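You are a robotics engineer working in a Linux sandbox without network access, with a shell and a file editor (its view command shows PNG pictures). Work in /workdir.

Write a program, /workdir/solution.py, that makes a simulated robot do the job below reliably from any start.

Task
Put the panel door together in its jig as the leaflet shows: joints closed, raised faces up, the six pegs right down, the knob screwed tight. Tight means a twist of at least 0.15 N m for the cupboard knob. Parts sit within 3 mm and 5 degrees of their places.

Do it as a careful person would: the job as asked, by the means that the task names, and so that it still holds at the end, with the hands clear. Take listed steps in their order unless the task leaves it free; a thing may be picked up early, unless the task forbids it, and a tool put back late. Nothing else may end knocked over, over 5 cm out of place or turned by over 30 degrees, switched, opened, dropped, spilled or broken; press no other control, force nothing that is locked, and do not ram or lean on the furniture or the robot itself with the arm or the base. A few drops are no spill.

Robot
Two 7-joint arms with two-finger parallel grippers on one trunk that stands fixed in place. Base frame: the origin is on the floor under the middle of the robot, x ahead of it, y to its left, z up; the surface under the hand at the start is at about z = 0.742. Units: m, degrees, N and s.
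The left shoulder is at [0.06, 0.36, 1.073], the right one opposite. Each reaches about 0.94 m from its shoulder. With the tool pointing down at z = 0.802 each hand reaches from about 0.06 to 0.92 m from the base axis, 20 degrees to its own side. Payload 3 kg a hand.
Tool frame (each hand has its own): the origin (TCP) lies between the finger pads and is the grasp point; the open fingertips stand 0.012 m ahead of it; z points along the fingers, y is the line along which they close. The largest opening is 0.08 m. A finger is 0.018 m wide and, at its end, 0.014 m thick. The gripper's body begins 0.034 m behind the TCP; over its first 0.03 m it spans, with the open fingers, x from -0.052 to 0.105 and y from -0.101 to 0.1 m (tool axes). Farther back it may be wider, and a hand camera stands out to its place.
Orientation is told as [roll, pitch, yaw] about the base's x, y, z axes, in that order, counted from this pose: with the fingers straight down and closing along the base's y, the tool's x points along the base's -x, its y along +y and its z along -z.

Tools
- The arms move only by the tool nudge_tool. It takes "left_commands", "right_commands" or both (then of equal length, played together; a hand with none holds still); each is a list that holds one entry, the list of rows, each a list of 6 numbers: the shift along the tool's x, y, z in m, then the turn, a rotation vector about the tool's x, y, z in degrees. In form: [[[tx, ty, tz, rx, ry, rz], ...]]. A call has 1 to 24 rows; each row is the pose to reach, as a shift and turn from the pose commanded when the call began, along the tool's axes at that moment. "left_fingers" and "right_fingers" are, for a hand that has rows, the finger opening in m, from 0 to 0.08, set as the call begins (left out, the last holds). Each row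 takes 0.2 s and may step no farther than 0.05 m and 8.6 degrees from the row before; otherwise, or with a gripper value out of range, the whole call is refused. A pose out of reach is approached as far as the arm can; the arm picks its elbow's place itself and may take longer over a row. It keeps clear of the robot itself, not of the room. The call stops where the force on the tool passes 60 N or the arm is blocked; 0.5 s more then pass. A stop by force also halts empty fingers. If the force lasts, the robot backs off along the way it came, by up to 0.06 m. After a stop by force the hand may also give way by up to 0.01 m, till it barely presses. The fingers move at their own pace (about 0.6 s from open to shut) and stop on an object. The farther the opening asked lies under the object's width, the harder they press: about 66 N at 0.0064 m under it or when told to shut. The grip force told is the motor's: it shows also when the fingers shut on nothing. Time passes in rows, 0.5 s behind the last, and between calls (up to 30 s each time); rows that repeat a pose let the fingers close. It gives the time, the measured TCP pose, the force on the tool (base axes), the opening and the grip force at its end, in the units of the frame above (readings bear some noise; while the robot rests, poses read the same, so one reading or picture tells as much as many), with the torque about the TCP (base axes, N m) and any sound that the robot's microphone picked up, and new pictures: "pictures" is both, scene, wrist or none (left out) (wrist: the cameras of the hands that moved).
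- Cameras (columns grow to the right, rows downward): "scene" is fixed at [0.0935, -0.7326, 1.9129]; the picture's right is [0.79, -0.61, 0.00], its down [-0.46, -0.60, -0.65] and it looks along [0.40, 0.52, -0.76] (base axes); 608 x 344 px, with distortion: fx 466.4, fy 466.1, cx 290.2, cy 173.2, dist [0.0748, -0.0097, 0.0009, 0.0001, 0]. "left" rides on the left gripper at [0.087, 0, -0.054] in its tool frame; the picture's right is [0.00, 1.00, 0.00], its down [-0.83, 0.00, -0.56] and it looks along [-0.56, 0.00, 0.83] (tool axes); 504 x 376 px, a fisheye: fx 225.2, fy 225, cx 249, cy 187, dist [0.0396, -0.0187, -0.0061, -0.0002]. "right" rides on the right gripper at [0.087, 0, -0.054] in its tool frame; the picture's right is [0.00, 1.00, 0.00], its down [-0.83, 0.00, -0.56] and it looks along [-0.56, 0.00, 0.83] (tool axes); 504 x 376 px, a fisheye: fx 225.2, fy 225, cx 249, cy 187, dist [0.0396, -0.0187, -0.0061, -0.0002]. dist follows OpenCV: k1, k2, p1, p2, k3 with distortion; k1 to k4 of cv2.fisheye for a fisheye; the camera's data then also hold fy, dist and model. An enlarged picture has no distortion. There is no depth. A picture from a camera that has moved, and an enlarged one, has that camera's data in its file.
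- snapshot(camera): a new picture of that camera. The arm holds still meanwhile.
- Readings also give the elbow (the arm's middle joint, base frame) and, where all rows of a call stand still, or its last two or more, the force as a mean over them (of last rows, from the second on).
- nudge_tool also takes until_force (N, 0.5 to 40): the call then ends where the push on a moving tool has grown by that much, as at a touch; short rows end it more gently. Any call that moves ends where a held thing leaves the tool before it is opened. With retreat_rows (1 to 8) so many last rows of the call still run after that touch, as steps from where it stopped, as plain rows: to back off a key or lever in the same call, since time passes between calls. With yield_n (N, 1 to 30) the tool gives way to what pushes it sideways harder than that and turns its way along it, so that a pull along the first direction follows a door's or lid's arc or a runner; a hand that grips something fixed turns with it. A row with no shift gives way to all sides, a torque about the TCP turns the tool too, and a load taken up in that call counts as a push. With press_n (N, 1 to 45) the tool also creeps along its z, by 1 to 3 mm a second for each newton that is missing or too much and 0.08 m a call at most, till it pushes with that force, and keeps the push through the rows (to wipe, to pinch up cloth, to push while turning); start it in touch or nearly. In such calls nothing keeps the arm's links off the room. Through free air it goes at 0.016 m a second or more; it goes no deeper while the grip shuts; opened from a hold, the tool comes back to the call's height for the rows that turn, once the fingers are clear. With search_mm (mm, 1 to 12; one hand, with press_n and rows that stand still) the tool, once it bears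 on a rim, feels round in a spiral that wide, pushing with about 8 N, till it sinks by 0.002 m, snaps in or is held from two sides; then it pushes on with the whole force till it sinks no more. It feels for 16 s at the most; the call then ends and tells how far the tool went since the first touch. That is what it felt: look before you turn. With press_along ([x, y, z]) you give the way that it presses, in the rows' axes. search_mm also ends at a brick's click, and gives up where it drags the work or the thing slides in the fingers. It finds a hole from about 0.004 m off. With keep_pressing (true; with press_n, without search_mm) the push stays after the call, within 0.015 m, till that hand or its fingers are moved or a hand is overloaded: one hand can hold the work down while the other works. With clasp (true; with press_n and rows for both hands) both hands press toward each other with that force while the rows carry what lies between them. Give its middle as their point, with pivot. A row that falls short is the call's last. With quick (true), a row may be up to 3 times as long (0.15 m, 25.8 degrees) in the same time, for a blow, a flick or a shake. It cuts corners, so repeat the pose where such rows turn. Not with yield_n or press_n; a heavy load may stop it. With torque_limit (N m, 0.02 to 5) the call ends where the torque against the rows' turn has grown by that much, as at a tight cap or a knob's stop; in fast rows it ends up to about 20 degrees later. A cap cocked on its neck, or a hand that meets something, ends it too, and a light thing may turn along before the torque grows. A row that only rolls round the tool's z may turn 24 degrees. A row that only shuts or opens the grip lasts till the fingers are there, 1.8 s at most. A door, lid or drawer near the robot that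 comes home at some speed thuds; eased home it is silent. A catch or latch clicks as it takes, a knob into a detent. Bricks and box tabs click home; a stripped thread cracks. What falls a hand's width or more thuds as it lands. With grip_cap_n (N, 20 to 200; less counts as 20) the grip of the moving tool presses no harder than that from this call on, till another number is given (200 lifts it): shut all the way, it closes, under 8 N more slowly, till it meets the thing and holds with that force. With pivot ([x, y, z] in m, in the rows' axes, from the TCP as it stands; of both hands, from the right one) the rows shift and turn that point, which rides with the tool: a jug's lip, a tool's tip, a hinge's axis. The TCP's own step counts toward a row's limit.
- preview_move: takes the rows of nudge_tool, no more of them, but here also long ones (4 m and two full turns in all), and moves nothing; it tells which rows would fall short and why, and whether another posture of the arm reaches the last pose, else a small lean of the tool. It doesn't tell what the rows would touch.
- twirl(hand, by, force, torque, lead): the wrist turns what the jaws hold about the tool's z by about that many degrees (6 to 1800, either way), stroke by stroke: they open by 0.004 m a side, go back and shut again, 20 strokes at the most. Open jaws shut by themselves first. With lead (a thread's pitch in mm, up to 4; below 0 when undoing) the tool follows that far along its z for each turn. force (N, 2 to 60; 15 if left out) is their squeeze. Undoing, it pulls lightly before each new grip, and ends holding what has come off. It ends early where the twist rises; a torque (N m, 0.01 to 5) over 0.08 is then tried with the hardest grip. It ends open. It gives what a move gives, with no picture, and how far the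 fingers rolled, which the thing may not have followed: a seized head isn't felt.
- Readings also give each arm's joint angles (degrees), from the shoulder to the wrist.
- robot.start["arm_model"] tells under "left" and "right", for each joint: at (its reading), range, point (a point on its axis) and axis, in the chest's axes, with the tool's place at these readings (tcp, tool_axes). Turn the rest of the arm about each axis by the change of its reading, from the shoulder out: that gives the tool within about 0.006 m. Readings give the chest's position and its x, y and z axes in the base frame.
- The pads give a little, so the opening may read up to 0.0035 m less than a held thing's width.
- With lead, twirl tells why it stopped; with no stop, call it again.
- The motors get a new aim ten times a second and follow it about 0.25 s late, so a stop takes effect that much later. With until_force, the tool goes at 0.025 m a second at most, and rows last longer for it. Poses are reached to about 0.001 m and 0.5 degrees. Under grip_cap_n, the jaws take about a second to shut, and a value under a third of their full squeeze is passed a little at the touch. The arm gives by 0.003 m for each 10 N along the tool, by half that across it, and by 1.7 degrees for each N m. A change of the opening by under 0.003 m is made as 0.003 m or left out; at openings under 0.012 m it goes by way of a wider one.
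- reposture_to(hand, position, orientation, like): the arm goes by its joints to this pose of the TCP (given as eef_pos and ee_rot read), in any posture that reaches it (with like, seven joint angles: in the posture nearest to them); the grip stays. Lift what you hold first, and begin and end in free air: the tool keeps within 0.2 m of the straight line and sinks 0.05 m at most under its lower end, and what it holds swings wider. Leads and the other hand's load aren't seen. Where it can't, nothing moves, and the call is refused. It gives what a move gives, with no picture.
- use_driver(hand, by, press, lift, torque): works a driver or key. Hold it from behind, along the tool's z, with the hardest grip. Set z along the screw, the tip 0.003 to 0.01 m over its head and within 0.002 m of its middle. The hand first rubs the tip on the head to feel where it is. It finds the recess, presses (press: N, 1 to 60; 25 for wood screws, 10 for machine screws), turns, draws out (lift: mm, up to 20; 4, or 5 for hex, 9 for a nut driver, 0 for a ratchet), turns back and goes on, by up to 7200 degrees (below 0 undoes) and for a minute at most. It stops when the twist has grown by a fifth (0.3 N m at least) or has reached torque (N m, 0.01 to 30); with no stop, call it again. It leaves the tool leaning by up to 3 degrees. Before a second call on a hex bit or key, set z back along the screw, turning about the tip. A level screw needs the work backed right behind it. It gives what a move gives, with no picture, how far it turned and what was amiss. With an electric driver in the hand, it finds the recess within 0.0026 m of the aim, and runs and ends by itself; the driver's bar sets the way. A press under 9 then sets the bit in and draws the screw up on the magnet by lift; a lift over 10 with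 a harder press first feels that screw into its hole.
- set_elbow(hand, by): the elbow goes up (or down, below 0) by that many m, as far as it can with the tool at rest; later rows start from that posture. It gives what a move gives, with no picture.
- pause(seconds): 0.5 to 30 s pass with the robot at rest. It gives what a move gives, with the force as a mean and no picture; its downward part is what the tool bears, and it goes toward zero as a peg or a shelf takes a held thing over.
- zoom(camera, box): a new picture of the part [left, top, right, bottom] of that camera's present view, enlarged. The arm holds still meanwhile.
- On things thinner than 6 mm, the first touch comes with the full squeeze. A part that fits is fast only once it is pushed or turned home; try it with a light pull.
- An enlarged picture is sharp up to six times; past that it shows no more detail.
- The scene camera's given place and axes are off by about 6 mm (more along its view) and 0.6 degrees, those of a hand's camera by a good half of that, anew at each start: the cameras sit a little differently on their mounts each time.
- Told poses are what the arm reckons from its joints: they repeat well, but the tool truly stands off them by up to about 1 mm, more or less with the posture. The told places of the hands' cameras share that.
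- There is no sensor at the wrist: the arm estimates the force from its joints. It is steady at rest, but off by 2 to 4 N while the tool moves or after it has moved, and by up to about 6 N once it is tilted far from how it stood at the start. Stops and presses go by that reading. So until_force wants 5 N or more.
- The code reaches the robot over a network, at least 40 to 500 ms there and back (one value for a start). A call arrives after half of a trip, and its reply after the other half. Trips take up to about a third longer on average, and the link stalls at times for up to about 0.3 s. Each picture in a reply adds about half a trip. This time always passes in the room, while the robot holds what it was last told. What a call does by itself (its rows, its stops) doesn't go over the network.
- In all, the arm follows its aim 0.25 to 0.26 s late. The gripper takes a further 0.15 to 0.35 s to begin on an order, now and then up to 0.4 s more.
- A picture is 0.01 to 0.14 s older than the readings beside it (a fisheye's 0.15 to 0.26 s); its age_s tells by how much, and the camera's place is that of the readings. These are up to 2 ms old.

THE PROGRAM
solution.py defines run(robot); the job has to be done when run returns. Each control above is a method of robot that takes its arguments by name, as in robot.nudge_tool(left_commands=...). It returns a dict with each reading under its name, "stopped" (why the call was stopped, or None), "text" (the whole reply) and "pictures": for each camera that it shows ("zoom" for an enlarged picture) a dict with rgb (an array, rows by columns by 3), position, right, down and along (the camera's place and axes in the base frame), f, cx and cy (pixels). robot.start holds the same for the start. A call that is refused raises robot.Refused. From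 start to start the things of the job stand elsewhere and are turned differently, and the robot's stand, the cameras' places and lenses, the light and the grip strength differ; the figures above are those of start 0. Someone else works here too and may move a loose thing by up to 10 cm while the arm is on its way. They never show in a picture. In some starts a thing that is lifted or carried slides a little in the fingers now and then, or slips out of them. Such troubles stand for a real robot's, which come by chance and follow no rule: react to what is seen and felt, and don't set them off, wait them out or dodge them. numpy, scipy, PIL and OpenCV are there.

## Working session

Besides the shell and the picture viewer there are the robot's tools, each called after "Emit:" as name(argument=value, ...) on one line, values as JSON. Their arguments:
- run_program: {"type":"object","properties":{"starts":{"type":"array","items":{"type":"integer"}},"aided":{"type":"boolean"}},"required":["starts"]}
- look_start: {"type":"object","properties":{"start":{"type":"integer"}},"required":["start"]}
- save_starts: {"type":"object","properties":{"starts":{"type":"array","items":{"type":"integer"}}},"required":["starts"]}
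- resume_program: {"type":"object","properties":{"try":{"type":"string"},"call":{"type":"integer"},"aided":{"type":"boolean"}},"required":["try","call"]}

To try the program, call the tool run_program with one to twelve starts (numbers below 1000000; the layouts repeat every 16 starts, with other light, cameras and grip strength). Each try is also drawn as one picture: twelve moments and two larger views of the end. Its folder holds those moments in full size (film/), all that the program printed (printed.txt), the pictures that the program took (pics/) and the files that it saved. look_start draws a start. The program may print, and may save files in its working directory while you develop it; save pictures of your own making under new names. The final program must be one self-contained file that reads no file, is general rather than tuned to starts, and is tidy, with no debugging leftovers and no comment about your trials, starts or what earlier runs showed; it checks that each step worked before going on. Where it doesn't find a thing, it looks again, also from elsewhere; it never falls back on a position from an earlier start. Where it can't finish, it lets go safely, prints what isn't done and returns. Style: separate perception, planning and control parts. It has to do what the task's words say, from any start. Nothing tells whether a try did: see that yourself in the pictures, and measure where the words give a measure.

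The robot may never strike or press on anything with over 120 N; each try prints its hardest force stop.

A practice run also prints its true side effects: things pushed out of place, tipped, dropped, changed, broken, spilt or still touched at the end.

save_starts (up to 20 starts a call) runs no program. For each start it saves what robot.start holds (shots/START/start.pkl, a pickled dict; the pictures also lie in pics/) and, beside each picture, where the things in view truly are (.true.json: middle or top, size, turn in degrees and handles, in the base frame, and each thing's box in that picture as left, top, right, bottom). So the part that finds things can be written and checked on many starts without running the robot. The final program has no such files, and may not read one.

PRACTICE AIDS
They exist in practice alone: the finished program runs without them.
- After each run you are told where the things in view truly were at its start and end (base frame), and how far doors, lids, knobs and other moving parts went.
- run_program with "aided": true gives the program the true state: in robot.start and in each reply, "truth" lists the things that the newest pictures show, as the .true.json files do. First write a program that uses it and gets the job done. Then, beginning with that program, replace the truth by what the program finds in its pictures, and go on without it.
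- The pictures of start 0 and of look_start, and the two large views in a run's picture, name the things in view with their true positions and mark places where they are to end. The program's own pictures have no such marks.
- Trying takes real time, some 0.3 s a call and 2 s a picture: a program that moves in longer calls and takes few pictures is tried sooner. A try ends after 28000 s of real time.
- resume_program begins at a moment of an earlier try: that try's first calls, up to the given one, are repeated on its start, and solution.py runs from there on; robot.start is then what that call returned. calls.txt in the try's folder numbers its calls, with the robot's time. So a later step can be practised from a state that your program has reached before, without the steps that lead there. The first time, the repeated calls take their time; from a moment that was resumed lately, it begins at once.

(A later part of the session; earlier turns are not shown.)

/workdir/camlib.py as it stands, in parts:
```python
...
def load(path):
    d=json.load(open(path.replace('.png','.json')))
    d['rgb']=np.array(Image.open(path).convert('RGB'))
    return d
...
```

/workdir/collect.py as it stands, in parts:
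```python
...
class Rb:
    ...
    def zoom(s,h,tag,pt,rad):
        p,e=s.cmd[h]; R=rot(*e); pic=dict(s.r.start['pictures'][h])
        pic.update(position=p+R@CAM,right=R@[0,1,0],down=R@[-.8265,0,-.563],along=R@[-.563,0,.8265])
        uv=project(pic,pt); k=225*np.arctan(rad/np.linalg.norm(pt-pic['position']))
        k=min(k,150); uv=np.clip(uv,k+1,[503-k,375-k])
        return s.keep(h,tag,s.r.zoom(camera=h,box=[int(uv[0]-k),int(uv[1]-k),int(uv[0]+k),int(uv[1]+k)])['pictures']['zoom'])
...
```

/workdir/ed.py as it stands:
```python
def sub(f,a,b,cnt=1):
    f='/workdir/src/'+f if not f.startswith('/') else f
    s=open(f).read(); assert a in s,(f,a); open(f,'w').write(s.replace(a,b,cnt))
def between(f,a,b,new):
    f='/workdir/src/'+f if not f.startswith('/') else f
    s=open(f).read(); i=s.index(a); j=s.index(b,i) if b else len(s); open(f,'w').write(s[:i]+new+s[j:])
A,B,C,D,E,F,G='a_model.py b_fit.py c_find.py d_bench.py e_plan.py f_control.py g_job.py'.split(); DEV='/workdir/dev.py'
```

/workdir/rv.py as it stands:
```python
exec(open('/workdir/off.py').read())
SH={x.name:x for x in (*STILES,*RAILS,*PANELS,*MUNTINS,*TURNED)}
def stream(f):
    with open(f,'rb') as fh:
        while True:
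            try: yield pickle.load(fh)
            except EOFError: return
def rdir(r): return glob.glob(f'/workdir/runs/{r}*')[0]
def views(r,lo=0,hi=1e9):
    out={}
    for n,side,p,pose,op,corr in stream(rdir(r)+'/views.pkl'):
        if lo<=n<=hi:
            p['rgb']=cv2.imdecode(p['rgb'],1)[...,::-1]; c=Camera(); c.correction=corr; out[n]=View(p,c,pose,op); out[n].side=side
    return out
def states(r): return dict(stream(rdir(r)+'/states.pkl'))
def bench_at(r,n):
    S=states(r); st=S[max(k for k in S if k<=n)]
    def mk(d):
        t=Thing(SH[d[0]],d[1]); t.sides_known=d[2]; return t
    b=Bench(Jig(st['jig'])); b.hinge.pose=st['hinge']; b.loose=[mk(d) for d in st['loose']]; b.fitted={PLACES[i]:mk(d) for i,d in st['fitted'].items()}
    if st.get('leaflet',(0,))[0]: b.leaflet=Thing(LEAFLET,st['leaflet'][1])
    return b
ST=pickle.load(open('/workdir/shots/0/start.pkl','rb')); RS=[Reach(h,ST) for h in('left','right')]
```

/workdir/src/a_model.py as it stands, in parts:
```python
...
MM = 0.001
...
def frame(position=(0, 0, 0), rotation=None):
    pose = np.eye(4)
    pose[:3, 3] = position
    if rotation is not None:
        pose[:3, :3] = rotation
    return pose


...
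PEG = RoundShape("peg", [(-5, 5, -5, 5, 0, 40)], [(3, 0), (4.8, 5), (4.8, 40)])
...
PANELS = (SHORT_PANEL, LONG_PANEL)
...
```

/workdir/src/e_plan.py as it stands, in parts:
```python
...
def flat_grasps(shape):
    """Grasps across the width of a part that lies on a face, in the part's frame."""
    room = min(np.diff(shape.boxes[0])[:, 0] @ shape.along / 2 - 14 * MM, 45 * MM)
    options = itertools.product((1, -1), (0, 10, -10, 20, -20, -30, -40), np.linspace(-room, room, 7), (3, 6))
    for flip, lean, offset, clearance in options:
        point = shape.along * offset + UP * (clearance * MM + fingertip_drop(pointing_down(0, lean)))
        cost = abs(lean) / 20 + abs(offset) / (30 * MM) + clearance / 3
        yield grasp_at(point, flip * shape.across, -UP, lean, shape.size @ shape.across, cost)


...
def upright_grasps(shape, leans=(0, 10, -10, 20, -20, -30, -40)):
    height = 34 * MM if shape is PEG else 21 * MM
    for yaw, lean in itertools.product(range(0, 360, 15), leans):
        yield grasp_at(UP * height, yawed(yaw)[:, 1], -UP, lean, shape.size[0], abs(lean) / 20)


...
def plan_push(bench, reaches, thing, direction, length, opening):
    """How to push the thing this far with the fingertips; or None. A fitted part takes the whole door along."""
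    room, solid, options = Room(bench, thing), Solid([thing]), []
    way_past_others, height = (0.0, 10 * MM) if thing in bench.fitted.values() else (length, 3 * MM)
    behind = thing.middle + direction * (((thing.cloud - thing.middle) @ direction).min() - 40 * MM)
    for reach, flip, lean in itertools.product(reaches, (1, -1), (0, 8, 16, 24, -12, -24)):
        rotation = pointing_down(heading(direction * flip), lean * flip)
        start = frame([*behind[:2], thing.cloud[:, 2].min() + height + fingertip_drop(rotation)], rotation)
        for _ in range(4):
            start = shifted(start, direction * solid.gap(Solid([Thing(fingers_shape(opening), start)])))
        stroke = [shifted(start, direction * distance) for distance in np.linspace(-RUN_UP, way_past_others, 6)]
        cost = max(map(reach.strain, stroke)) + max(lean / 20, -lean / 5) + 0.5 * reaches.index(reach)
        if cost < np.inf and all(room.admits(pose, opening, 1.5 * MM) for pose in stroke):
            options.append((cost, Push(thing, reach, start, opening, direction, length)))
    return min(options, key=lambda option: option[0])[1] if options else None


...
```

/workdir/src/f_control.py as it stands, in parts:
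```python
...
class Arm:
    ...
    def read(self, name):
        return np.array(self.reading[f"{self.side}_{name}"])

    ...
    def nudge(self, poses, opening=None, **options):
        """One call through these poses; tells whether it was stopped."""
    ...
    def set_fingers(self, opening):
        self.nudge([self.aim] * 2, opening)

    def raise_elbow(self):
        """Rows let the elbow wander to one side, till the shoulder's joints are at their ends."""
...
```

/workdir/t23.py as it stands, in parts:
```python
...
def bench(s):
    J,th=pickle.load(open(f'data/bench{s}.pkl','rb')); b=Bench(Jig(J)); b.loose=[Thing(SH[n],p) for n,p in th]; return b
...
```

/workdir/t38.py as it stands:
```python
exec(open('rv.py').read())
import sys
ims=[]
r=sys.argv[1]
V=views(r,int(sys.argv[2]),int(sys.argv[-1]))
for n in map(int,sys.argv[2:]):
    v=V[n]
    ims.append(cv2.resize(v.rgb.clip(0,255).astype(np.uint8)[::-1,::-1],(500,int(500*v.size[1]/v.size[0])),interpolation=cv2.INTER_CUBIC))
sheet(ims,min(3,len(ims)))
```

Emit:
resume_program(try="021_start84", call=392)

```text
start 84: the program ran to its end; ended at 871 s after 183 calls; force stops 0; side effects: none; picture: runs/023_start84/film.png
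truly, at the start (base frame, m): knob stile middle [0.405, 0.166, 0.768], turned -84.0 degrees; end rail middle [0.522, 0.603, 0.763], turned 76.0 degrees; lock rail middle [0.458, 0.402, 0.763], turned 98.0 degrees; end rail middle [0.53, 0.262, 0.763], turned 167.0 degrees; short raised panel middle [0.676, -0.034, 0.762], turned -84.0 degrees; short raised panel middle [0.609, -0.119, 0.762], turned -90.0 degrees; short muntin middle [0.491, 0.083, 0.763], turned 34.0 degrees; long raised panel middle [0.691, -0.167, 0.762], turned -84.0 degrees; long raised panel middle [0.605, -0.27, 0.76], turned -68.0 degrees; long muntin middle [0.445, -0.174, 0.763], turned -74.0 degrees; drawbore peg middle [0.59, 0.533, 0.775], turned -84.0 degrees; drawbore peg middle [0.594, 0.492, 0.775], turned -84.0 degrees; drawbore peg middle [0.595, 0.332, 0.773], turned 69.0 degrees; drawbore peg middle [0.631, 0.538, 0.775], turned -84.0 degrees; drawbore peg middle [0.636, 0.496, 0.775], turned -84.0 degrees; drawbore peg middle [0.65, 0.382, 0.773], turned -87.0 degrees
truly, at the end (base frame, m): knob stile middle [0.527, 0.179, 0.768], turned -84.0 degrees; end rail middle [0.617, 0.058, 0.763], turned 96.0 degrees; lock rail middle [0.6, 0.207, 0.763], turned 96.0 degrees; end rail middle [0.588, 0.317, 0.763], turned -84.0 degrees; short raised panel middle [0.63, 0.268, 0.762], turned -84.0 degrees; short raised panel middle [0.558, 0.26, 0.762], turned -84.0 degrees; short muntin middle [0.593, 0.264, 0.763], turned -84.0 degrees; long raised panel middle [0.645, 0.134, 0.762], turned -84.0 degrees; long raised panel middle [0.573, 0.127, 0.762], turned -83.0 degrees; long muntin middle [0.609, 0.13, 0.763], turned -83.0 degrees; drawbore peg middle [0.591, 0.534,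 0.775], turned -84.0 degrees; drawbore peg middle [0.595, 0.492, 0.775], turned -84.0 degrees; drawbore peg middle [0.6, 0.45, 0.775], turned 70.0 degrees; drawbore peg middle [0.637, 0.496, 0.775], turned -84.0 degrees; drawbore peg middle [0.69, 0.067, 0.773], turned -78.0 degrees; cupboard knob middle [0.415, -0.071, 0.768], turned -78.0 degrees
None [-0.09, 0.02, 2.19] [0.5991, 0.4496, 0.7892] 0.0095
-9.2:1 -9.2:1 -9.2:1 -9.2:0 -8.0:-0 -8.6:-1 -8.7:-1 -8.3:-1 -8.3:-1 -8.4:-0 -7.9:-1 -7.5:-1 -7.4:0 -7.4:-0 -6.8:-0 -6.8:-1 -6.4:-1 -6.4:-1 -5.8:-0 -5.8:-0 -5.8:-0 -5.0:0 -5.0:0 -5.0:0 -5.0:0 -5.0:-0 -3.7:-1 -3.7:-1 -3.7:-1 -3.7:-1 -3.7:-1 -2.7:-1 -2.7:-1 -2.7:-1 -2.7:-1 -2.7:-1 -1.7:-1 -1.7:-1 -1.7:-1 -1.7:-1 -1.7:-1 -0.7:-1 -0.7:-1 -0.7:-1 -0.7:-1 -0.7:-1 0.1:-1 0.2:-0 0.2:-0 0.2:-0 0.2:-1 0.2:-1 1.2:0 1.2:0 1.2:0 1.2:0 1.2:0 2.1:-0 2.1:-0 2.1:-0
```

```bash
cd /workdir && cat > solution.py <<'E'
import numpy as np
def run(robot):
    Z=[0]*6
    def call(rows,**k):
        o=robot.nudge_tool(left_commands=[rows],**k)
        return o
    robot.pause(seconds=1.0)
    o=call([Z,Z],left_fingers=0.0); print(o['stopped'],o['left_mean force'],o['left_eef_pos'],o['left_gripper_width'])
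    rng=np.random.default_rng(1); ev=[]
    for i in range(250):
        call([Z,Z],left_fingers=0.024+rng.uniform(-1,1)*1e-3)
        d=[0,0,0,0,0,rng.uniform(-8,8)]
        if i%2: d=[-x for x in last]
        last=d
        call([d]); o=call([Z,Z],left_fingers=0.0)
        if o['stopped'] or np.linalg.norm(o['left_mean force'])>6: ev.append((i,o['stopped'],o['left_mean force']))
    print(ev)
E
```

```text
(no output)
```

Emit:
resume_program(try="021_start84", call=392)

```text
start 84: the program ran to its end; ended at 1552 s after 752 calls; force stops 1, the hardest at 367 N; side effects: none; picture: runs/024_start84/film.png
truly, at the start (base frame, m): knob stile middle [0.405, 0.166, 0.768], turned -84.0 degrees; end rail middle [0.522, 0.603, 0.763], turned 76.0 degrees; lock rail middle [0.458, 0.402, 0.763], turned 98.0 degrees; end rail middle [0.53, 0.262, 0.763], turned 167.0 degrees; short raised panel middle [0.676, -0.034, 0.762], turned -84.0 degrees; short raised panel middle [0.609, -0.119, 0.762], turned -90.0 degrees; short muntin middle [0.491, 0.083, 0.763], turned 34.0 degrees; long raised panel middle [0.691, -0.167, 0.762], turned -84.0 degrees; long raised panel middle [0.605, -0.27, 0.76], turned -68.0 degrees; long muntin middle [0.445, -0.174, 0.763], turned -74.0 degrees; drawbore peg middle [0.59, 0.533, 0.775], turned -84.0 degrees; drawbore peg middle [0.594, 0.492, 0.775], turned -84.0 degrees; drawbore peg middle [0.595, 0.332, 0.773], turned 69.0 degrees; drawbore peg middle [0.631, 0.538, 0.775], turned -84.0 degrees; drawbore peg middle [0.636, 0.496, 0.775], turned -84.0 degrees; drawbore peg middle [0.65, 0.382, 0.773], turned -87.0 degrees
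truly, at the end (base frame, m): knob stile middle [0.527, 0.178, 0.768], turned -84.0 degrees; end rail middle [0.617, 0.057, 0.763], turned 96.0 degrees; lock rail middle [0.601, 0.206, 0.763], turned 96.0 degrees; end rail middle [0.589, 0.316, 0.763], turned -84.0 degrees; short raised panel middle [0.63, 0.267, 0.762], turned -84.0 degrees; short raised panel middle [0.558, 0.259, 0.762], turned -84.0 degrees; short muntin middle [0.594, 0.262, 0.763], turned -84.0 degrees; long raised panel middle [0.645, 0.133, 0.762], turned -84.0 degrees; long raised panel middle [0.573, 0.125, 0.762], turned -84.0 degrees; long muntin middle [0.61, 0.129, 0.763], turned -84.0 degrees; drawbore peg middle [0.591, 0.532, 0.775], turned -84.0 degrees; drawbore peg middle [0.596, 0.49, 0.775], turned -84.0 degrees; drawbore peg middle [0.558, 0.427, 0.758], turned -64.0 degrees; drawbore peg middle [0.638, 0.495, 0.775], turned -84.0 degrees; drawbore peg middle [0.69, 0.065, 0.773], turned -78.0 degrees; cupboard knob middle [0.415, -0.073, 0.768], turned -78.0 degrees
stopped in row 1 (left hand): the force on the tool passed its limit at 367 N (the readings are from after the stop); the commanded pose is now the measured one [-8.67, -3.23, 22.88] [0.6017, 0.4506, 0.8029] 0.0098
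[]
```

```bash
cd /workdir && cat > exp_head.py <<'E'
import numpy as np
from scipy.spatial.transform import Rotation as R
PD=np.diag([-1.,1,-1])
class H:
    def __init__(s,robot,side='left'):
        s.r=robot; s.s=side; s.o=robot.pause(seconds=0.5); s.aim=s.pose()
    def pose(s):
        T=np.eye(4); T[:3,3]=s.o[s.s+'_eef_pos']; T[:3,:3]=R.from_euler('xyz',s.o[s.s+'_ee_rot'],degrees=True).as_matrix()@PD; return T
    def go(s,poses,f=None,**k):
        rows=[]
        for p in poses:
            d=np.linalg.inv(s.aim)@p; rows.append([*d[:3,3],*R.from_matrix(d[:3,:3]).as_rotvec(degrees=True)])
        k[s.s+'_commands']=[np.array(rows).tolist()]
        if f is not None: k[s.s+'_fingers']=f
        s.o=s.r.nudge_tool(**k); s.aim=s.pose() if s.o['stopped'] else poses[-1]; return s.o
def sh(T,d,yaw=0):
    T=T.copy(); T[:3,3]+=np.array(d)*1e-3; T[:3,:3]=R.from_euler('z',yaw,degrees=True).as_matrix()@T[:3,:3]; return T
E
cat exp_head.py > solution.py; cat >> solution.py <<'E'
def run(robot):
    h=H(robot); P=h.aim.copy(); print(P[:3,3]); out=[]
    for dz in list(np.arange(-4,-0.7,0.1))+list(np.arange(4,0.7,-0.1))+list(np.arange(-0.7,0.7,0.02)):
        h.go([sh(P,[0,0,20])]*2,0.024)
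        h.go([sh(P,[0,0,dz])],until_force=9); z=(h.pose()-P)[:3,3]*1e3
        o=h.go([h.aim]*2,0.0)
        if o['stopped'] or abs(o['left_mean force'][2])>3: print(round(dz,2),z.round(1),o['left_mean force'],(o['stopped'] or '')[68:80])
        out.append(round(z[2],1))
        h.go([h.aim]*2,0.024)
    print(sorted(set(map(float,out))))
E
```

```text
(no output)
```

Emit:
resume_program(try="021_start84", call=392)

```text
start 84: the program ran to its end; ended at 1353 s after 545 calls; force stops 1, the hardest at 481 N; side effects: none; picture: runs/025_start84/film.png
truly, at the start (base frame, m): knob stile middle [0.405, 0.166, 0.768], turned -84.0 degrees; end rail middle [0.522, 0.603, 0.763], turned 76.0 degrees; lock rail middle [0.458, 0.402, 0.763], turned 98.0 degrees; end rail middle [0.53, 0.262, 0.763], turned 167.0 degrees; short raised panel middle [0.676, -0.034, 0.762], turned -84.0 degrees; short raised panel middle [0.609, -0.119, 0.762], turned -90.0 degrees; short muntin middle [0.491, 0.083, 0.763], turned 34.0 degrees; long raised panel middle [0.691, -0.167, 0.762], turned -84.0 degrees; long raised panel middle [0.605, -0.27, 0.76], turned -68.0 degrees; long muntin middle [0.445, -0.174, 0.763], turned -74.0 degrees; drawbore peg middle [0.59, 0.533, 0.775], turned -84.0 degrees; drawbore peg middle [0.594, 0.492, 0.775], turned -84.0 degrees; drawbore peg middle [0.595, 0.332, 0.773], turned 69.0 degrees; drawbore peg middle [0.631, 0.538, 0.775], turned -84.0 degrees; drawbore peg middle [0.636, 0.496, 0.775], turned -84.0 degrees; drawbore peg middle [0.65, 0.382, 0.773], turned -87.0 degrees
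truly, at the end (base frame, m): knob stile middle [0.529, 0.18, 0.768], turned -84.0 degrees; end rail middle [0.62, 0.058, 0.763], turned 96.0 degrees; lock rail middle [0.604, 0.207, 0.763], turned 96.0 degrees; end rail middle [0.592, 0.317, 0.763], turned -84.0 degrees; short raised panel middle [0.635, 0.268, 0.762], turned -84.0 degrees; short raised panel middle [0.561, 0.26, 0.762], turned -85.0 degrees; short muntin middle [0.597, 0.264, 0.763], turned -83.0 degrees; long raised panel middle [0.648, 0.134, 0.762], turned -84.0 degrees; long raised panel middle [0.576, 0.127, 0.762], turned -84.0 degrees; long muntin middle [0.612, 0.131, 0.763], turned -84.0 degrees; drawbore peg middle [0.599, 0.534, 0.775], turned -73.0 degrees; drawbore peg middle [0.603, 0.492, 0.775], turned -67.0 degrees; drawbore peg middle [0.63, 0.45, 0.774], turned 83.0 degrees; drawbore peg middle [0.647, 0.497, 0.775], turned -54.0 degrees; drawbore peg middle [0.693, 0.066, 0.773], turned -78.0 degrees; cupboard knob middle [0.417, -0.07, 0.768], turned -78.0 degrees
[0.5994 0.45   0.789 ]
0.16 [ 0.  -0.2  0. ] [-2.59, 0.2, 4.01]  at 481 N (t
0.2 [-0.3 -0.1  2.2] [-0.5, -0.74, 4.69] 
0.22 [-0.2  0.1  2.2] [0.59, -0.36, 4.37] 
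0.28 [-0.9  0.6  2.2] [-1.2, -0.51, 4.92] 
[-4.3, -3.9, -3.8, -3.7, -3.4, -3.3, -3.2, -3.1, -2.9, -2.8, -2.6, -2.3, -2.2, -2.1, -2.0, -1.9, -1.7, -1.6, -1.5, -1.2, -1.0, -0.9, -0.8, -0.7, -0.6, -0.5, -0.4, -0.3, -0.2, -0.1, 0.0, 0.1, 0.2, 0.3, 0.4, 0.5, 0.6, 0.7, 0.8, 1.1, 1.3, 1.4, 1.6, 1.7, 1.8, 1.9, 2.0, 2.2, 2.3, 2.4, 2.5, 2.7, 2.8, 2.9, 3.3, 3.4, 3.5, 3.6, 4.1, 4.2]
```

```bash
cd /workdir && cat exp_head.py > solution.py; cat >> solution.py <<'E'
def run(robot):
    h=H(robot); P=h.aim.copy(); rng=np.random.default_rng(0)
    h.go([sh(P,[0,0,40])]*3,0.08)
    robot.zoom(camera='left',box=[120,220,200,300]); robot.snapshot(camera='left')
    h.go([sh(P,[0,0,40])]*3,0.024)
    for cap,n in ((25,90),(200,40)):
      out=[]
      for i in range(n):
        dz=rng.uniform(0.05,0.3)
        h.go([sh(P,[0,0,20])]*2,0.024)
        h.go([sh(P,[0,0,dz])],until_force=9); z=(h.pose()-P)[:3,3]*1e3
        o=h.go([h.aim]*2,0.0,grip_cap_n=cap)
        if o['stopped'] or abs(o['left_mean force'][2])>3: print(cap,i,z.round(1),o['left_mean force'],(o['stopped'] or '')[68:80])
        out.append(round(z[2],1))
        if o['stopped']: break
        if cap<200:
            o=h.go([h.aim]*2,0.0,grip_cap_n=200)
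            if i==0 or o['stopped'] or abs(o['left_mean force'][2])>3: print('second',i,z.round(1),o['left_finger_force'],o['left_mean force'],(o['stopped'] or '')[68:80])
        h.go([h.aim]*2,0.024)
      print(np.unique(out,return_counts=True))
E
```

```text
(no output)
```

Emit:
resume_program(try="021_start84", call=392)

```text
start 84: the program ran to its end; ended at 1087 s after 328 calls; force stops 2, the hardest at 1214 N; side effects: none; picture: runs/026_start84/film.png
truly, at the start (base frame, m): knob stile middle [0.405, 0.166, 0.768], turned -84.0 degrees; end rail middle [0.522, 0.603, 0.763], turned 76.0 degrees; lock rail middle [0.458, 0.402, 0.763], turned 98.0 degrees; end rail middle [0.53, 0.262, 0.763], turned 167.0 degrees; short raised panel middle [0.676, -0.034, 0.762], turned -84.0 degrees; short raised panel middle [0.609, -0.119, 0.762], turned -90.0 degrees; short muntin middle [0.491, 0.083, 0.763], turned 34.0 degrees; long raised panel middle [0.691, -0.167, 0.762], turned -84.0 degrees; long raised panel middle [0.605, -0.27, 0.76], turned -68.0 degrees; long muntin middle [0.445, -0.174, 0.763], turned -74.0 degrees; drawbore peg middle [0.59, 0.533, 0.775], turned -84.0 degrees; drawbore peg middle [0.594, 0.492, 0.775], turned -84.0 degrees; drawbore peg middle [0.595, 0.332, 0.773], turned 69.0 degrees; drawbore peg middle [0.631, 0.538, 0.775], turned -84.0 degrees; drawbore peg middle [0.636, 0.496, 0.775], turned -84.0 degrees; drawbore peg middle [0.65, 0.382, 0.773], turned -87.0 degrees
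truly, at the end (base frame, m): knob stile middle [0.539, 0.175, 0.768], turned -85.0 degrees; end rail middle [0.627, 0.051, 0.763], turned 94.0 degrees; lock rail middle [0.614, 0.201, 0.763], turned 94.0 degrees; end rail middle [0.606, 0.31, 0.763], turned -86.0 degrees; short raised panel middle [0.645, 0.26, 0.762], turned -86.0 degrees; short raised panel middle [0.572, 0.255, 0.762], turned -85.0 degrees; short muntin middle [0.608, 0.258, 0.763], turned -85.0 degrees; long raised panel middle [0.656, 0.127, 0.762], turned -85.0 degrees; long raised panel middle [0.584, 0.121, 0.762], turned -85.0 degrees; long muntin middle [0.62, 0.124, 0.763], turned -85.0 degrees; drawbore peg middle [0.619, 0.527, 0.775], turned -74.0 degrees; drawbore peg middle [0.625, 0.483, 0.775], turned -75.0 degrees; drawbore peg middle [0.585, 0.445, 0.758], turned 102.0 degrees; drawbore peg middle [0.661, 0.529, 0.775], turned -52.0 degrees; drawbore peg middle [0.666, 0.487, 0.775], turned -53.0 degrees; drawbore peg middle [0.701, 0.056, 0.773], turned -79.0 degrees
second 0 [ 0.  -0.5 -0.4] 45.7 [-0.47, -0.79, 0.63] 
25 32 [ 0.  -0.3  0.1] [-13.96, -11.41, 47.66]  at 1214 N (
(array([-0.4, -0.3, -0.2, -0.1,  0. ,  0.1,  0.2,  0.3,  0.4,  0.5,  0.6,
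        0.7]), array([1, 5, 3, 2, 3, 7, 4, 3, 1, 1, 2, 1]))
200 16 [0.4 0.9 2.8] [-2.88, 1.17, 6.28] 
(array([-0.8, -0.7, -0.6, -0.5, -0.3, -0.2, -0.1,  0. ,  0.1,  0.2,  2.8,
        3.5,  3.6,  4. ,  4.2,  4.3,  4.4,  4.5]), array([1, 1, 1, 4, 4, 3, 4, 1, 1, 3, 1, 1, 1, 1, 2, 5, 4, 2]))
```

```bash
cd /workdir && ls runs/026_start84/pics | tail -5; python - <<'E'
from PIL import Image, ImageOps
import glob,numpy as np
fs=sorted(glob.glob('/workdir/runs/026_start84/pics/*.png'))[-2:]
ims=[Image.fromarray((255*(np.asarray(Image.open(f).convert('RGB'))/255.)**0.55).astype(np.uint8)) for f in fs]
ims=[i.resize((int(i.width*1.5),int(i.height*1.5))) for i in ims]
W=Image.new('RGB',(sum(i.width for i in ims),max(i.height for i in ims))); x=0
for i in ims: W.paste(i,(x,0)); x+=i.width
W.save('/workdir/pics/m1.png')
E
```

```text
441_zoom.json
441_zoom.png
442_left.json
442_left.png
```

View /workdir/pics/m1.png

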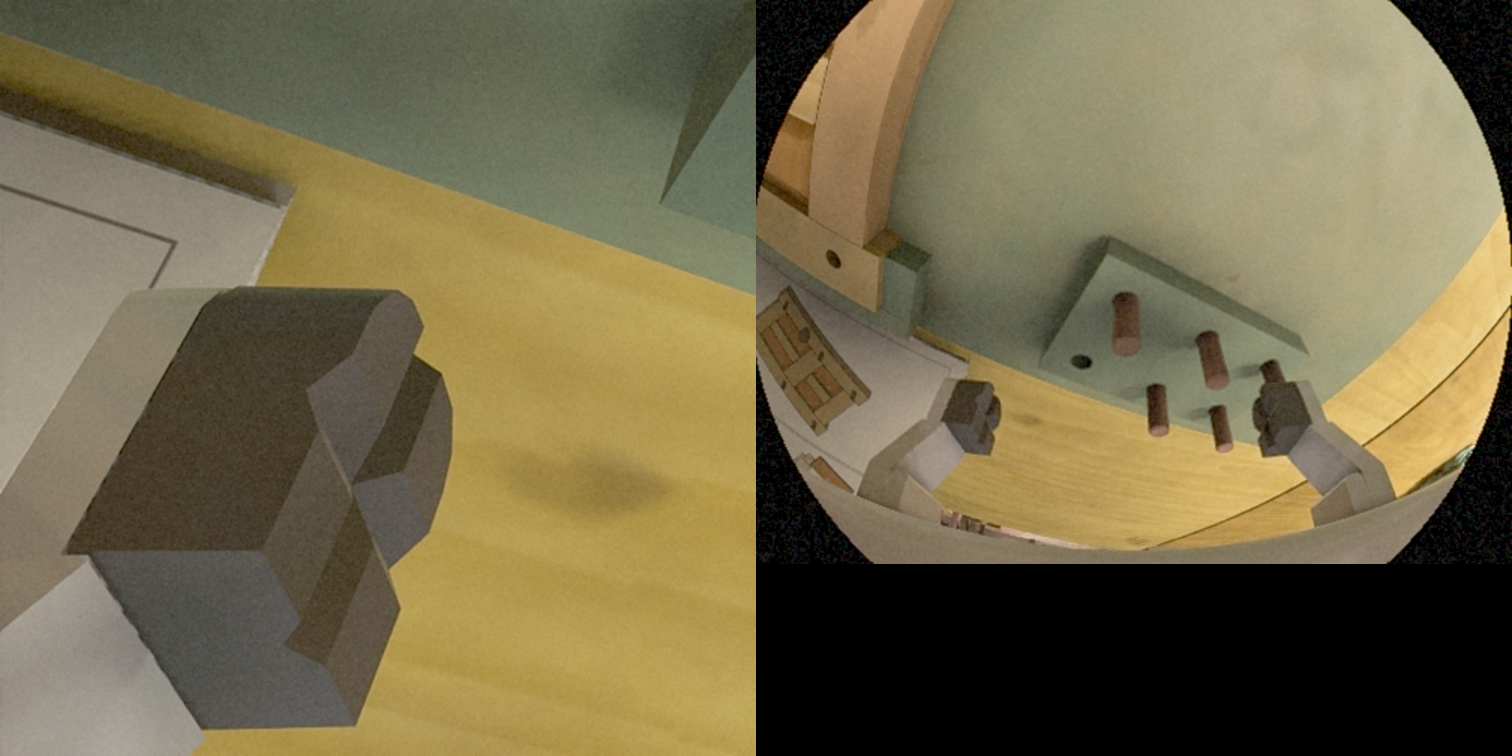

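```bash
cd /workdir && python - <<'E'
import json,numpy as np
z=json.load(open('runs/026_start84/pics/441_zoom.json')); w=json.load(open('runs/026_start84/pics/442_left.json'))
print(z)
Rw=np.array([w[k] for k in('right','down','along')]).T; Rt=np.array([[0,1,0],[-.83,0,-.56],[-.56,0,.83]]).T; Rt/=np.linalg.norm(Rt,axis=0)
Rz=Rt@Rw.T@np.array([z[k] for k in('right','down','along')]).T; c=np.array([87,0,-54.])
for n,p,ax,val in (('back',(265,550),1,-40),('groove back',(322,437),1,-40),('groove front',(360,358),1,-40),('tip',(415,305),1,-40),('back far',(356,724),1,-40),('v near',(299,623),1,-40),('v far',(326,664),1,-40),('gb far',(400,608),1,-40),('gf far',(432,530),1,-40),('tip far',(441,373),1,-40)):
    d=Rz@[(p[0]/1.5-z['cx'])/z['f'],(p[1]/1.5-z['cy'])/z['f'],1]; print(n,(c+d*(val-c[ax])/d[ax]).round(1))
E
grep refined runs/021_start84/log.txt; grep -n "^PEG = " -A2 src/a_model.py; grep -n "def rail_shape" -A10 src/a_model.py;  grep -n "def stile_shape" -A10 src/a_model.py
```

```text
{'position': [0.5282, 0.3994, 0.8824], 'right': [-0.5913, 0.8065, 0.0015], 'down': [0.6683, 0.489, 0.5605], 'along': [0.4513, 0.3324, -0.8282], 'f': 1052.0, 'cx': 737.2, 'cy': -149.9, 'age_s': 0.197}
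back [ 14.5 -40.  -12.4]
groove back [ 14.  -40.   -6.2]
groove front [ 13.8 -40.   -1.3]
tip [ 10.5 -40.    4.6]
back far [ -2.  -40.  -12.5]
v near [  8.4 -40.  -12.7]
v far [  4.  -40.  -12.4]
gb far [ -2.1 -40.   -6.3]
gf far [ -2.5 -40.   -1.4]
tip far [  4.1 -40.    4.6]
[81 103s] refined [-0.8  0.1  7.2] [-0.12, 0.11, -0.41]
[81 103s] refined [ 1.1 -3.1  4.9] [-0.24, -0.07, -0.18]
278:PEG = RoundShape("peg", [(-5, 5, -5, 5, 0, 40)], [(3, 0), (4.8, 5), (4.8, 40)])
279-KNOB = RoundShape("knob", [(-14, 14, -9, 9, 0, 30), (-9, 9, -14, 14, 0, 30)],
280-                  [(9, 0), (9, 3.5), (7, 7), (7, 13), (14, 15.5), (14, 24), (12.5, 26), (8, 28.5), (2, 30)])
242:def rail_shape(name, half_width, grooves):
243-    half, tenon = RAIL_LENGTH / 2, half_width - 7
244-    outline = rectangle(half, half_width, 20)
245-    for end in (-1, 1):
246-        outline += [circle(end * (half + HOLE_DEPTH), 0, 12.5, 5.5),
247-                    line((end * 86, 2 - tenon, 11.5), (end * 86, tenon - 2, 11.5))]
248-        outline += [line((end * 60, y, 12.5), (end * 83, y, 12.5)) for y in (-tenon, tenon)]
249-    detail = [line((-half, side * half_width, z), (half, side * half_width, z)) for side in grooves for z in (7, 13)]
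250-    boxes = [(-half, half, -half_width, half_width, 0, 20), (-86, 86, -tenon, tenon, 7.5, 11.5)]
251-    return Shape(name, boxes, outline, detail + lower_edges(half, half_width, 20), len(grooves) == 2)
252-
232:def stile_shape(name, side):
233-    """A stile whose slot opens toward side (1 or -1) along x."""
234-    holes = [circle(side * (18 - HOLE_DEPTH), y, 20, 5.05) for y in RAIL_Y]
235-    slot = [line((side * 18, -140, z), (side * 18, 140, z)) for z in (7, 13)]
236-    boxes = [(-18, 18, -158, 158, 0, 20)]
237-    if side > 0:
238-        boxes.append((STUD[0] - 3, STUD[0] + 3, STUD[1] - 3, STUD[1] + 3, 20, 30))
239-    return Shape(name, boxes, rectangle(18, 158, 20) + holes, slot + lower_edges(18, 158, 20))
240-
241-
242-def rail_shape(name, half_width, grooves):
```

```bash
cd /workdir && awk -F'[][ ]' '$2>=184 && $2<=216' runs/021_start86/log.txt | grep -v joints | cut -c1-160; echo; awk -F'[][ ]' '$2>=145 && $2<=178' runs/021_start91/log.txt | grep -v joints| cut -c1-160; echo; awk -F'[][ ]' '$2>=206 && $2<=238' runs/021_start95/log.txt | grep -v joints| cut -c1-160; grep -c "did not close on the .* panel" runs/0*/log.txt | grep -v ":0"
```

```text
[185 288s]    refit long muntin@[-232.3 -363.5    0. ] yaw 1.3 tilt 0 s0.50 moved [ 2.4 -1.1  0. ] [0.  0.  1.4]
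[185 288s]    refit end rail@[ -58.3 -129.4    0. ] yaw 179.6 tilt 0 s0.80 moved [-0.1 -0.6  0. ] [ 0.   0.  -0.3]
[185 288s] DONE end rail@[ -58.3 -129.4    0. ] yaw 179.6 tilt 0 s0.80
[185 288s] LINE_UP short panel@[-109.5 -230.5    0. ] yaw -26.4 tilt 0 s0.85 ->(-22,77)
[185 288s]    plan ('right', [0.0, 0.0, 15.0], 'lean', 0, 'open', 69, 'goal', [-175.0, 76.9, 0.0])
[190 299s]    refit short panel@[-109.4 -230.2    0. ] yaw -26.6 tilt 0 s0.91 moved [0.1 0.3 0. ] [ 0.   0.  -0.2]
[192 303s]    feel False left [-0.1  0.  -0.1] F [-1.1  2.2  0.3]
[194 306s] SETBACK the fingers did not close on the short panel
[195 308s] FIND AGAIN ['short panel', 'knob']
[207 317s]    found short panel@[-157.2 -297.2    0. ] yaw -28.0 tilt 0 s0.93 
[207 317s]    found knob@[-281.8 -335.1    0. ] yaw -2.7 tilt 0 s0.55 
[207 317s] LINE_UP short panel@[  -8.5 -228.4    0. ] yaw -0.6 tilt 0 s0.82 ->(-22,77)
[207 317s]    plan ('right', [0.0, 0.0, 15.0], 'lean', 0, 'open', 69, 'goal', [-175.0, 76.9, 0.0])
[210 351s]    refit short panel@[  -8.8 -228.3    0. ] yaw -0.1 tilt 0 s0.81 moved [-0.3  0.   0. ] [0.  0.  0.5]
[212 354s]    feel False left [-0.4 -0.3 -0.4] F [0.2 1.  2. ]
[216 362s]    feel False left [ 0.3 -0.5 -1.3] F [-0.5  1.2  2.7]

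[147 215s]    refit lock rail@[-57.1  20.4   0. ] yaw 179.9 tilt 0 s0.74 moved [0.9 0.1 0. ] [0.  0.  0.1]
[147 215s] DONE lock rail@[-57.1  20.4   0. ] yaw 179.9 tilt 0 s0.74
[147 215s] PARK short panel@[-103.5 -146.1    0. ] yaw -58.1 tilt 0 s0.87
[147 215s] MOVE short panel@[-103.5 -146.1    0. ] yaw -58.1 tilt 0 s0.87
[147 215s]    plan ('left', [0.0, 0.0, 15.0], 'lean', 0, 'open', 69, 'goal', [-124.0, -220.0, 0.0])
[151 224s]    refit short panel@[  -8.2 -225.9    0. ] yaw -0.0 tilt 0 s0.76 moved [-0.7  1.1  0. ] [ 0.   0.  -0.1]
[151 224s]    refit short panel@[-103.4 -145.5    0. ] yaw -58.2 tilt 0 s0.83 moved [0.1 0.5 0. ] [ 0.  0. -0.]
[153 227s]    feel False left [-0.5  0.1 -0.2] F [ 1.1 -1.3 -0.4]
[155 230s] SETBACK the fingers did not close on the short panel
[156 232s] FIND AGAIN ['short panel']
[170 249s]    found short panel@[-164.3 -149.5    0. ] yaw -55.7 tilt 0 s0.86 
[170 249s] PARK knob@[-199.9  -84.2    0. ] yaw 6.3 tilt 0 s0.82
[170 249s] MOVE knob@[-199.9  -84.2    0. ] yaw 6.3 tilt 0 s0.82
[170 249s]    plan ('right', [0.0, 0.0, 21.0], 'lean', 0, 'open', 42, 'goal', [-234.0, -220.0, 0.0])
[173 252s]    refit knob@[-200.   -83.3    0. ] yaw 6.3 tilt 0 s0.87 moved [-0.1  0.9  0. ] [ 0.  0. -0.]
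[175 255s]    feel False left [ 0.  -0.1  0.7] F [-0.3 -0.8  1.9]

[207 345s]    refit end rail@[ -58.  -130.2    0. ] yaw 179.9 tilt 0 s0.83 moved [0.2 0.1 0. ] [ 0.   0.  -0.3]
[207 345s] DONE end rail@[ -58.  -130.2    0. ] yaw 179.9 tilt 0 s0.83
[207 345s] LINE_UP short panel@[-124. -220.    0.] yaw 90.0 tilt 0 s0.82 ->(-22,77)
[207 345s]    plan ('right', [0.0, 0.0, 15.0], 'lean', 0, 'open', 69, 'goal', [-175.0, 77.1, 0.0])
[212 358s]    refit short panel@[-124.1 -219.5    0. ] yaw 90.0 tilt 0 s0.92 moved [-0.1  0.5  0. ] [ 0.  0. -0.]
[214 362s]    feel False left [-0.4 -0.5  0.1] F [ 1.1 -0.9  0.8]
[216 366s] SETBACK the fingers did not close on the short panel
[217 367s] FIND AGAIN ['short panel']
[229 376s]    found short panel@[-180.5 -189.5    0. ] yaw -89.4 tilt 0 s0.90 
[229 376s] LINE_UP short panel@[-180.5 -189.5    0. ] yaw -89.4 tilt 0 s0.90 ->(-22,77)
[229 376s]    plan ('right', [0.0, 0.0, 15.0], 'lean', 0, 'open', 69, 'goal', [-175.0, 77.1, 0.0])
[232 380s]    refit short panel@[-180.6 -189.3    0. ] yaw -89.5 tilt 0 s0.89 moved [-0.1  0.2  0. ] [ 0.  0. -0.]
[234 384s]    feel False left [-0.2 -0.1  0.2] F [ 0.5 -0.5  1.4]
runs/021_start86/log.txt:1
runs/021_start91/log.txt:1
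runs/021_start95/log.txt:1
```

```bash
cd /workdir && for e in 016_start37:449 017_start54:393 017_start58:293 017_start58:385 020_start64:289 021_start86:279 021_start86:402; do r=${e%:*}; n=${e#*:}; echo "== $e"; awk -F'[][ ]' -v n=$n '$2>=n-13 && $2<=n' runs/$r/log.txt | grep -E "PUSH_HOME|LINE_UP|MOVE|START_|PRESS|plan|feel" | tail -4 | cut -c1-130; done
```

```text
== 016_start37:449
[437 676s] LINE_UP knob stile@[-166.5    1.7    0. ] yaw -2.1 tilt 0 s0.95 ->(-134,0)
[437 676s]    plan ('right', [0.0, -15.0, 15.0], 'lean', 0, 'open', 50, 'goal', [-166.0, 0.4, 0.0])
[442 685s]    feel False left [-0.1 -0.1 -0.1] F [0.1 3.  2.5]
[449 692s]    feel True left [ 0.4  0.5 -5.4] F [ 0.2 -0.1  0.6]
== 017_start54:393
[383 612s]    feel True left [-0.   0.  -1.9] F [0.8 0.5 3.2]
[389 621s] PUSH_HOME knob stile@[-167.     0.8    0. ] yaw 0.1 tilt 0 s0.93 ->(-134,0)
[392 626s]    feel False left [-0.6 -0.7 -0.2] F [ 0.5 -1.1  1.7]
[393 627s]    feel True left [32.2  0.5 -0.4] F [-0.2 -0.6 -0.9]
== 017_start58:293
[284 579s]    feel False left [-0.3  0.2 -0.6] F [-0.4  0.5  0.9]
[289 587s] PUSH_HOME short muntin@[-161.2   77.4    0. ] yaw -0.0 tilt 0 s0.91 ->(-58,77)
[292 594s]    feel False left [ 0.  -0.1  0.2] F [1.1 0.6 1. ]
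[293 596s]    feel True left [87.3 -0.  -1.2] F [-2.1  0.1  2.8]
== 017_start58:385
[380 761s] PUSH_HOME knob stile@[-165.1    1.4    0. ] yaw 0.1 tilt 0 s0.94 ->(-134,0)
[383 769s]    feel False left [ 0.3 -0.2  0.6] F [1.1 1.3 1.5]
[384 771s]    feel True left [28.6 -0.9 -0.6] F [-1.   0.6 -1.3]
[385 772s]    feel True left [16.6 -0.5  0.4] F [ 0.7  1.5 -0.6]
== 020_start64:289
[278 431s] LINE_UP short muntin@[-163.   80.    0.] yaw 0.3 tilt 0 s0.85 ->(-58,77)
[278 431s]    plan ('left', [0.0, 0.0, 15.0], 'lean', 0, 'open', 42, 'goal', [-162.0, 77.8, 0.0])
[285 446s]    feel False left [0.9 0.6 0.6] F [ 0.9 -0.1  1.4]
[289 452s]    feel True left [ 0.1  0.4 -0.5] F [0.  0.2 1.1]
== 021_start86:279
[274 452s] PUSH_HOME long panel@[-175.9  -55.8    0. ] yaw -0.1 tilt 0 s0.95 ->(-22,-57)
[277 457s]    feel False left [-0.5 -1.  -0.1] F [ 0.7 -0.4  1.4]
[278 459s]    feel True left [143.8  -0.5  -0.2] F [-0.5  2.8  2.9]
[279 461s]    feel True left [120.3  -0.1  -1.5] F [0.  1.8 1. ]
== 021_start86:402
[390 629s] LINE_UP knob stile@[-258.4  -49.3    0. ] yaw -177.3 tilt 0 s0.80 ->(-134,0)
[390 629s]    plan ('left', [0.0, -15.0, 18.0], 'lean', -40, 'open', 50, 'goal', [-166.0, -0.9, 0.0])
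[397 644s]    feel False left [ 1.   0.1 -0.4] F [ 3.2 -0.2  0.4]
[402 659s]    feel True left [ 0.7  0.6 -1.7] F [-1.3  0.5  2.2]
```

```bash
cd /workdir && python - <<'E'
exec(open('ed.py').read())
sub(E,'''    """Grasps across the width of a part that lies on a face, in the part's frame."""
''','''    """Grasps across the width of a part that lies on a face, in the part's frame."""
    clearances = (3, 6) if shape in PANELS else (5, 7.5)
''')
sub(E,"np.linspace(-room, room, 7), (3, 6))","np.linspace(-room, room, 7), clearances)")
sub(E,'''    height = 34 * MM if shape is PEG else 21 * MM
''','''    """Grasps from above, with the thing's upper edge well within the pads, where it cannot jam at their rear edge."""
    height = 37 * MM if shape is PEG else 21 * MM
''')
sub(E,"(0.0, 10 * MM) if thing in bench.fitted.values() else (length, 3 * MM)","(0.0, 8 * MM) if thing in bench.fitted.values() else (length, 5 * MM)")
sub(F,'''        self.nudge([self.aim] * 2, opening)

''','''        """A stop by force also halts the fingers, so they get a second go."""
        if self.nudge([self.aim] * 2, opening):
            self.nudge([self.aim] * 2, opening)

''')
E
awk -F'[][ ]' '$2>=480' runs/021_start89/log.txt | grep -v joints | cut -c1-160 | head -50; python t38.py 021_start89 576 573 570
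```

```text
[480 873s]    feel False left [0.3 0.4 0.1] F [0.4 0.2 0.1]
[482 876s] PRACTICE DROP peg 11 15 [-114.9  -58.4   36. ]
[488 884s]    in hand peg [0. 0. 0.] [0. 0. 0.] 0.0 width 14.9
[488 884s]    refit knob stile@[-133.4   -1.7    0. ] yaw 0.0 tilt 0 s0.88 moved [ 0.7 -1.3  0. ] [0. 0. 0.]
[490 887s]    feel False left [ 0.3 -0.3  0.5] F [ 0.  -0.8  1.2]
[492 890s] PRESS_PEG peg@[-131.3 -131.7    8. ] yaw 0.0 tilt 0 s0.93 ->(-132,-130)
[495 896s]    feel False left [ 0.2  0.2 -0.6] F [ 0.6  0.  -0.2]
[495 896s] SETBACK a peg is not in its hole
[496 897s] FIND AGAIN ['peg']
[510 917s]    found peg@[  58.4 -214.6    4.8] yaw -90.3 tilt 90 s0.59 
[510 917s] START_PEG peg@[-36.9 384.6   0. ] yaw 0.8 tilt 0 s0.86 ->(-132,-130)
[510 917s]    plan ('left', [0.0, 0.0, 34.0], 'lean', 0, 'open', 24, 'goal', [-131.3, -131.7, 8.0])
[514 955s]    refit peg@[-37. 385.   0.] yaw 0.8 tilt 0 s0.95 moved [-0.1  0.4  0. ] [ 0.  0. -0.]
[516 959s]    feel False left [-0.8 -0.4 -0.2] F [ 0.  -0.2  0.1]
[521 967s]    in hand peg [-0.4  0.1  0.1] [ 1.6 -0.  -0. ] 0.97 width 9.0
[523 970s]    feel False left [-0.5  0.3 -0.5] F [-0.7 -1.3 -1. ]
[525 973s] PRESS_PEG peg@[-131.3 -131.6    8. ] yaw -0.1 tilt 0 s0.95 ->(-132,-130)
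[528 979s]    feel True left [-0.8  0.7 -7. ] F [ 1.2 -0.8  0.3]
[529 980s] DONE peg@[-131.3 -131.6    0. ] yaw -0.1 tilt 0 s0.95
[529 980s] START_PEG peg@[ 29.6 403.1   0. ] yaw 0.8 tilt 0 s0.88 ->(-132,20)
[529 980s]    plan ('left', [0.0, 0.0, 34.0], 'lean', 0, 'open', 24, 'goal', [-131.1, 18.4, 8.0])
[532 985s]    refit peg@[ 31.  403.1   0. ] yaw 0.8 tilt 0 s0.95 moved [1.4 0.  0. ] [0. 0. 0.]
[534 989s]    feel False left [ 1.  -0.6 -1.2] F [-0.2 -1.3 -0.2]
[539 996s]    in hand peg [-0.1  0.5 -0.5] [-0.  0.  0.] 0.72 width 9.0
[541 1000s]    feel False left [ 0.  -0.4  0.2] F [ 0.1 -0.6 -0.7]
[543 1002s] PRESS_PEG peg@[-131.1   18.1    8. ] yaw -0.0 tilt 0 s0.95 ->(-132,20)
[546 1008s]    feel True left [-0.3  0.2 -7.2] F [ 1.2 -1.3  0.1]
[547 1009s] DONE peg@[-131.1   18.1    0.2] yaw -0.0 tilt 0 s0.95
[547 1009s] START_PEG peg@[  58.4 -214.6    4.8] yaw -90.3 tilt 90 s0.59 ->(-132,130)
[547 1009s] MOVE peg@[  58.4 -214.6    4.8] yaw -90.3 tilt 90 s0.59
[547 1009s]    plan ('right', [-13.0, -3.0, 20.0], 'lean', 0, 'open', 54, 'goal', [-57.7, -178.0, 4.8])
[551 1028s]    refit peg@[  58.4 -214.6    4.8] yaw -90.3 tilt 90 s0.24 moved [0. 0. 0.] [0. 0. 0.]
[551 1028s] FIND AGAIN ['peg']
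[563 1040s]    found peg@[  88.6 -209.2   16.9] yaw 88.7 tilt 90 s0.56 
[563 1040s] SETBACK the peg was not where it had been
[564 1072s] FIND AGAIN []
[564 1072s] START_PEG peg@[  88.6 -209.2   16.9] yaw 88.7 tilt 90 s0.56 ->(-132,130)
[564 1072s] MAKE_ROOM peg@[  88.6 -209.2   16.9] yaw 88.7 tilt 90 s0.56
[564 1072s] SETBACK the peg cannot be got at
[565 1074s] FIND AGAIN ['peg']
[577 1085s]    found peg@[ -5.3 122.5  10.4] yaw -89.8 tilt 90 s0.59 
[577 1085s] START_PEG peg@[ -5.3 122.5  10.4] yaw -89.8 tilt 90 s0.59 ->(-132,130)
[577 1085s] MAKE_ROOM peg@[ -5.3 122.5  10.4] yaw -89.8 tilt 90 s0.59
[577 1085s] SETBACK the peg cannot be got at
[578 1117s] FIND AGAIN ['peg']
[591 1134s]    found peg@[  59.6 -195.9    4.8] yaw -89.9 tilt 90 s0.53 
[591 1134s] START_PEG peg@[  59.6 -195.9    4.8] yaw -89.9 tilt 90 s0.53 ->(-132,130)
[591 1134s] MOVE peg@[  59.6 -195.9    4.8] yaw -89.9 tilt 90 s0.53
[591 1134s]    plan ('right', [-8.0, -6.0, 20.0], 'lean', 0, 'open', 47, 'goal', [-57.8, -178.0, 4.8])
[595 1173s]    refit peg@[  59.6 -195.9    4.8] yaw -89.9 tilt 90 s0.29 moved [0. 0. 0.] [0. 0. 0.]Traceback (most recent call last):
  File "/workdir/t38.py", line 7, in <module>
    v=V[n]
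      ~^^^
KeyError: 576
```

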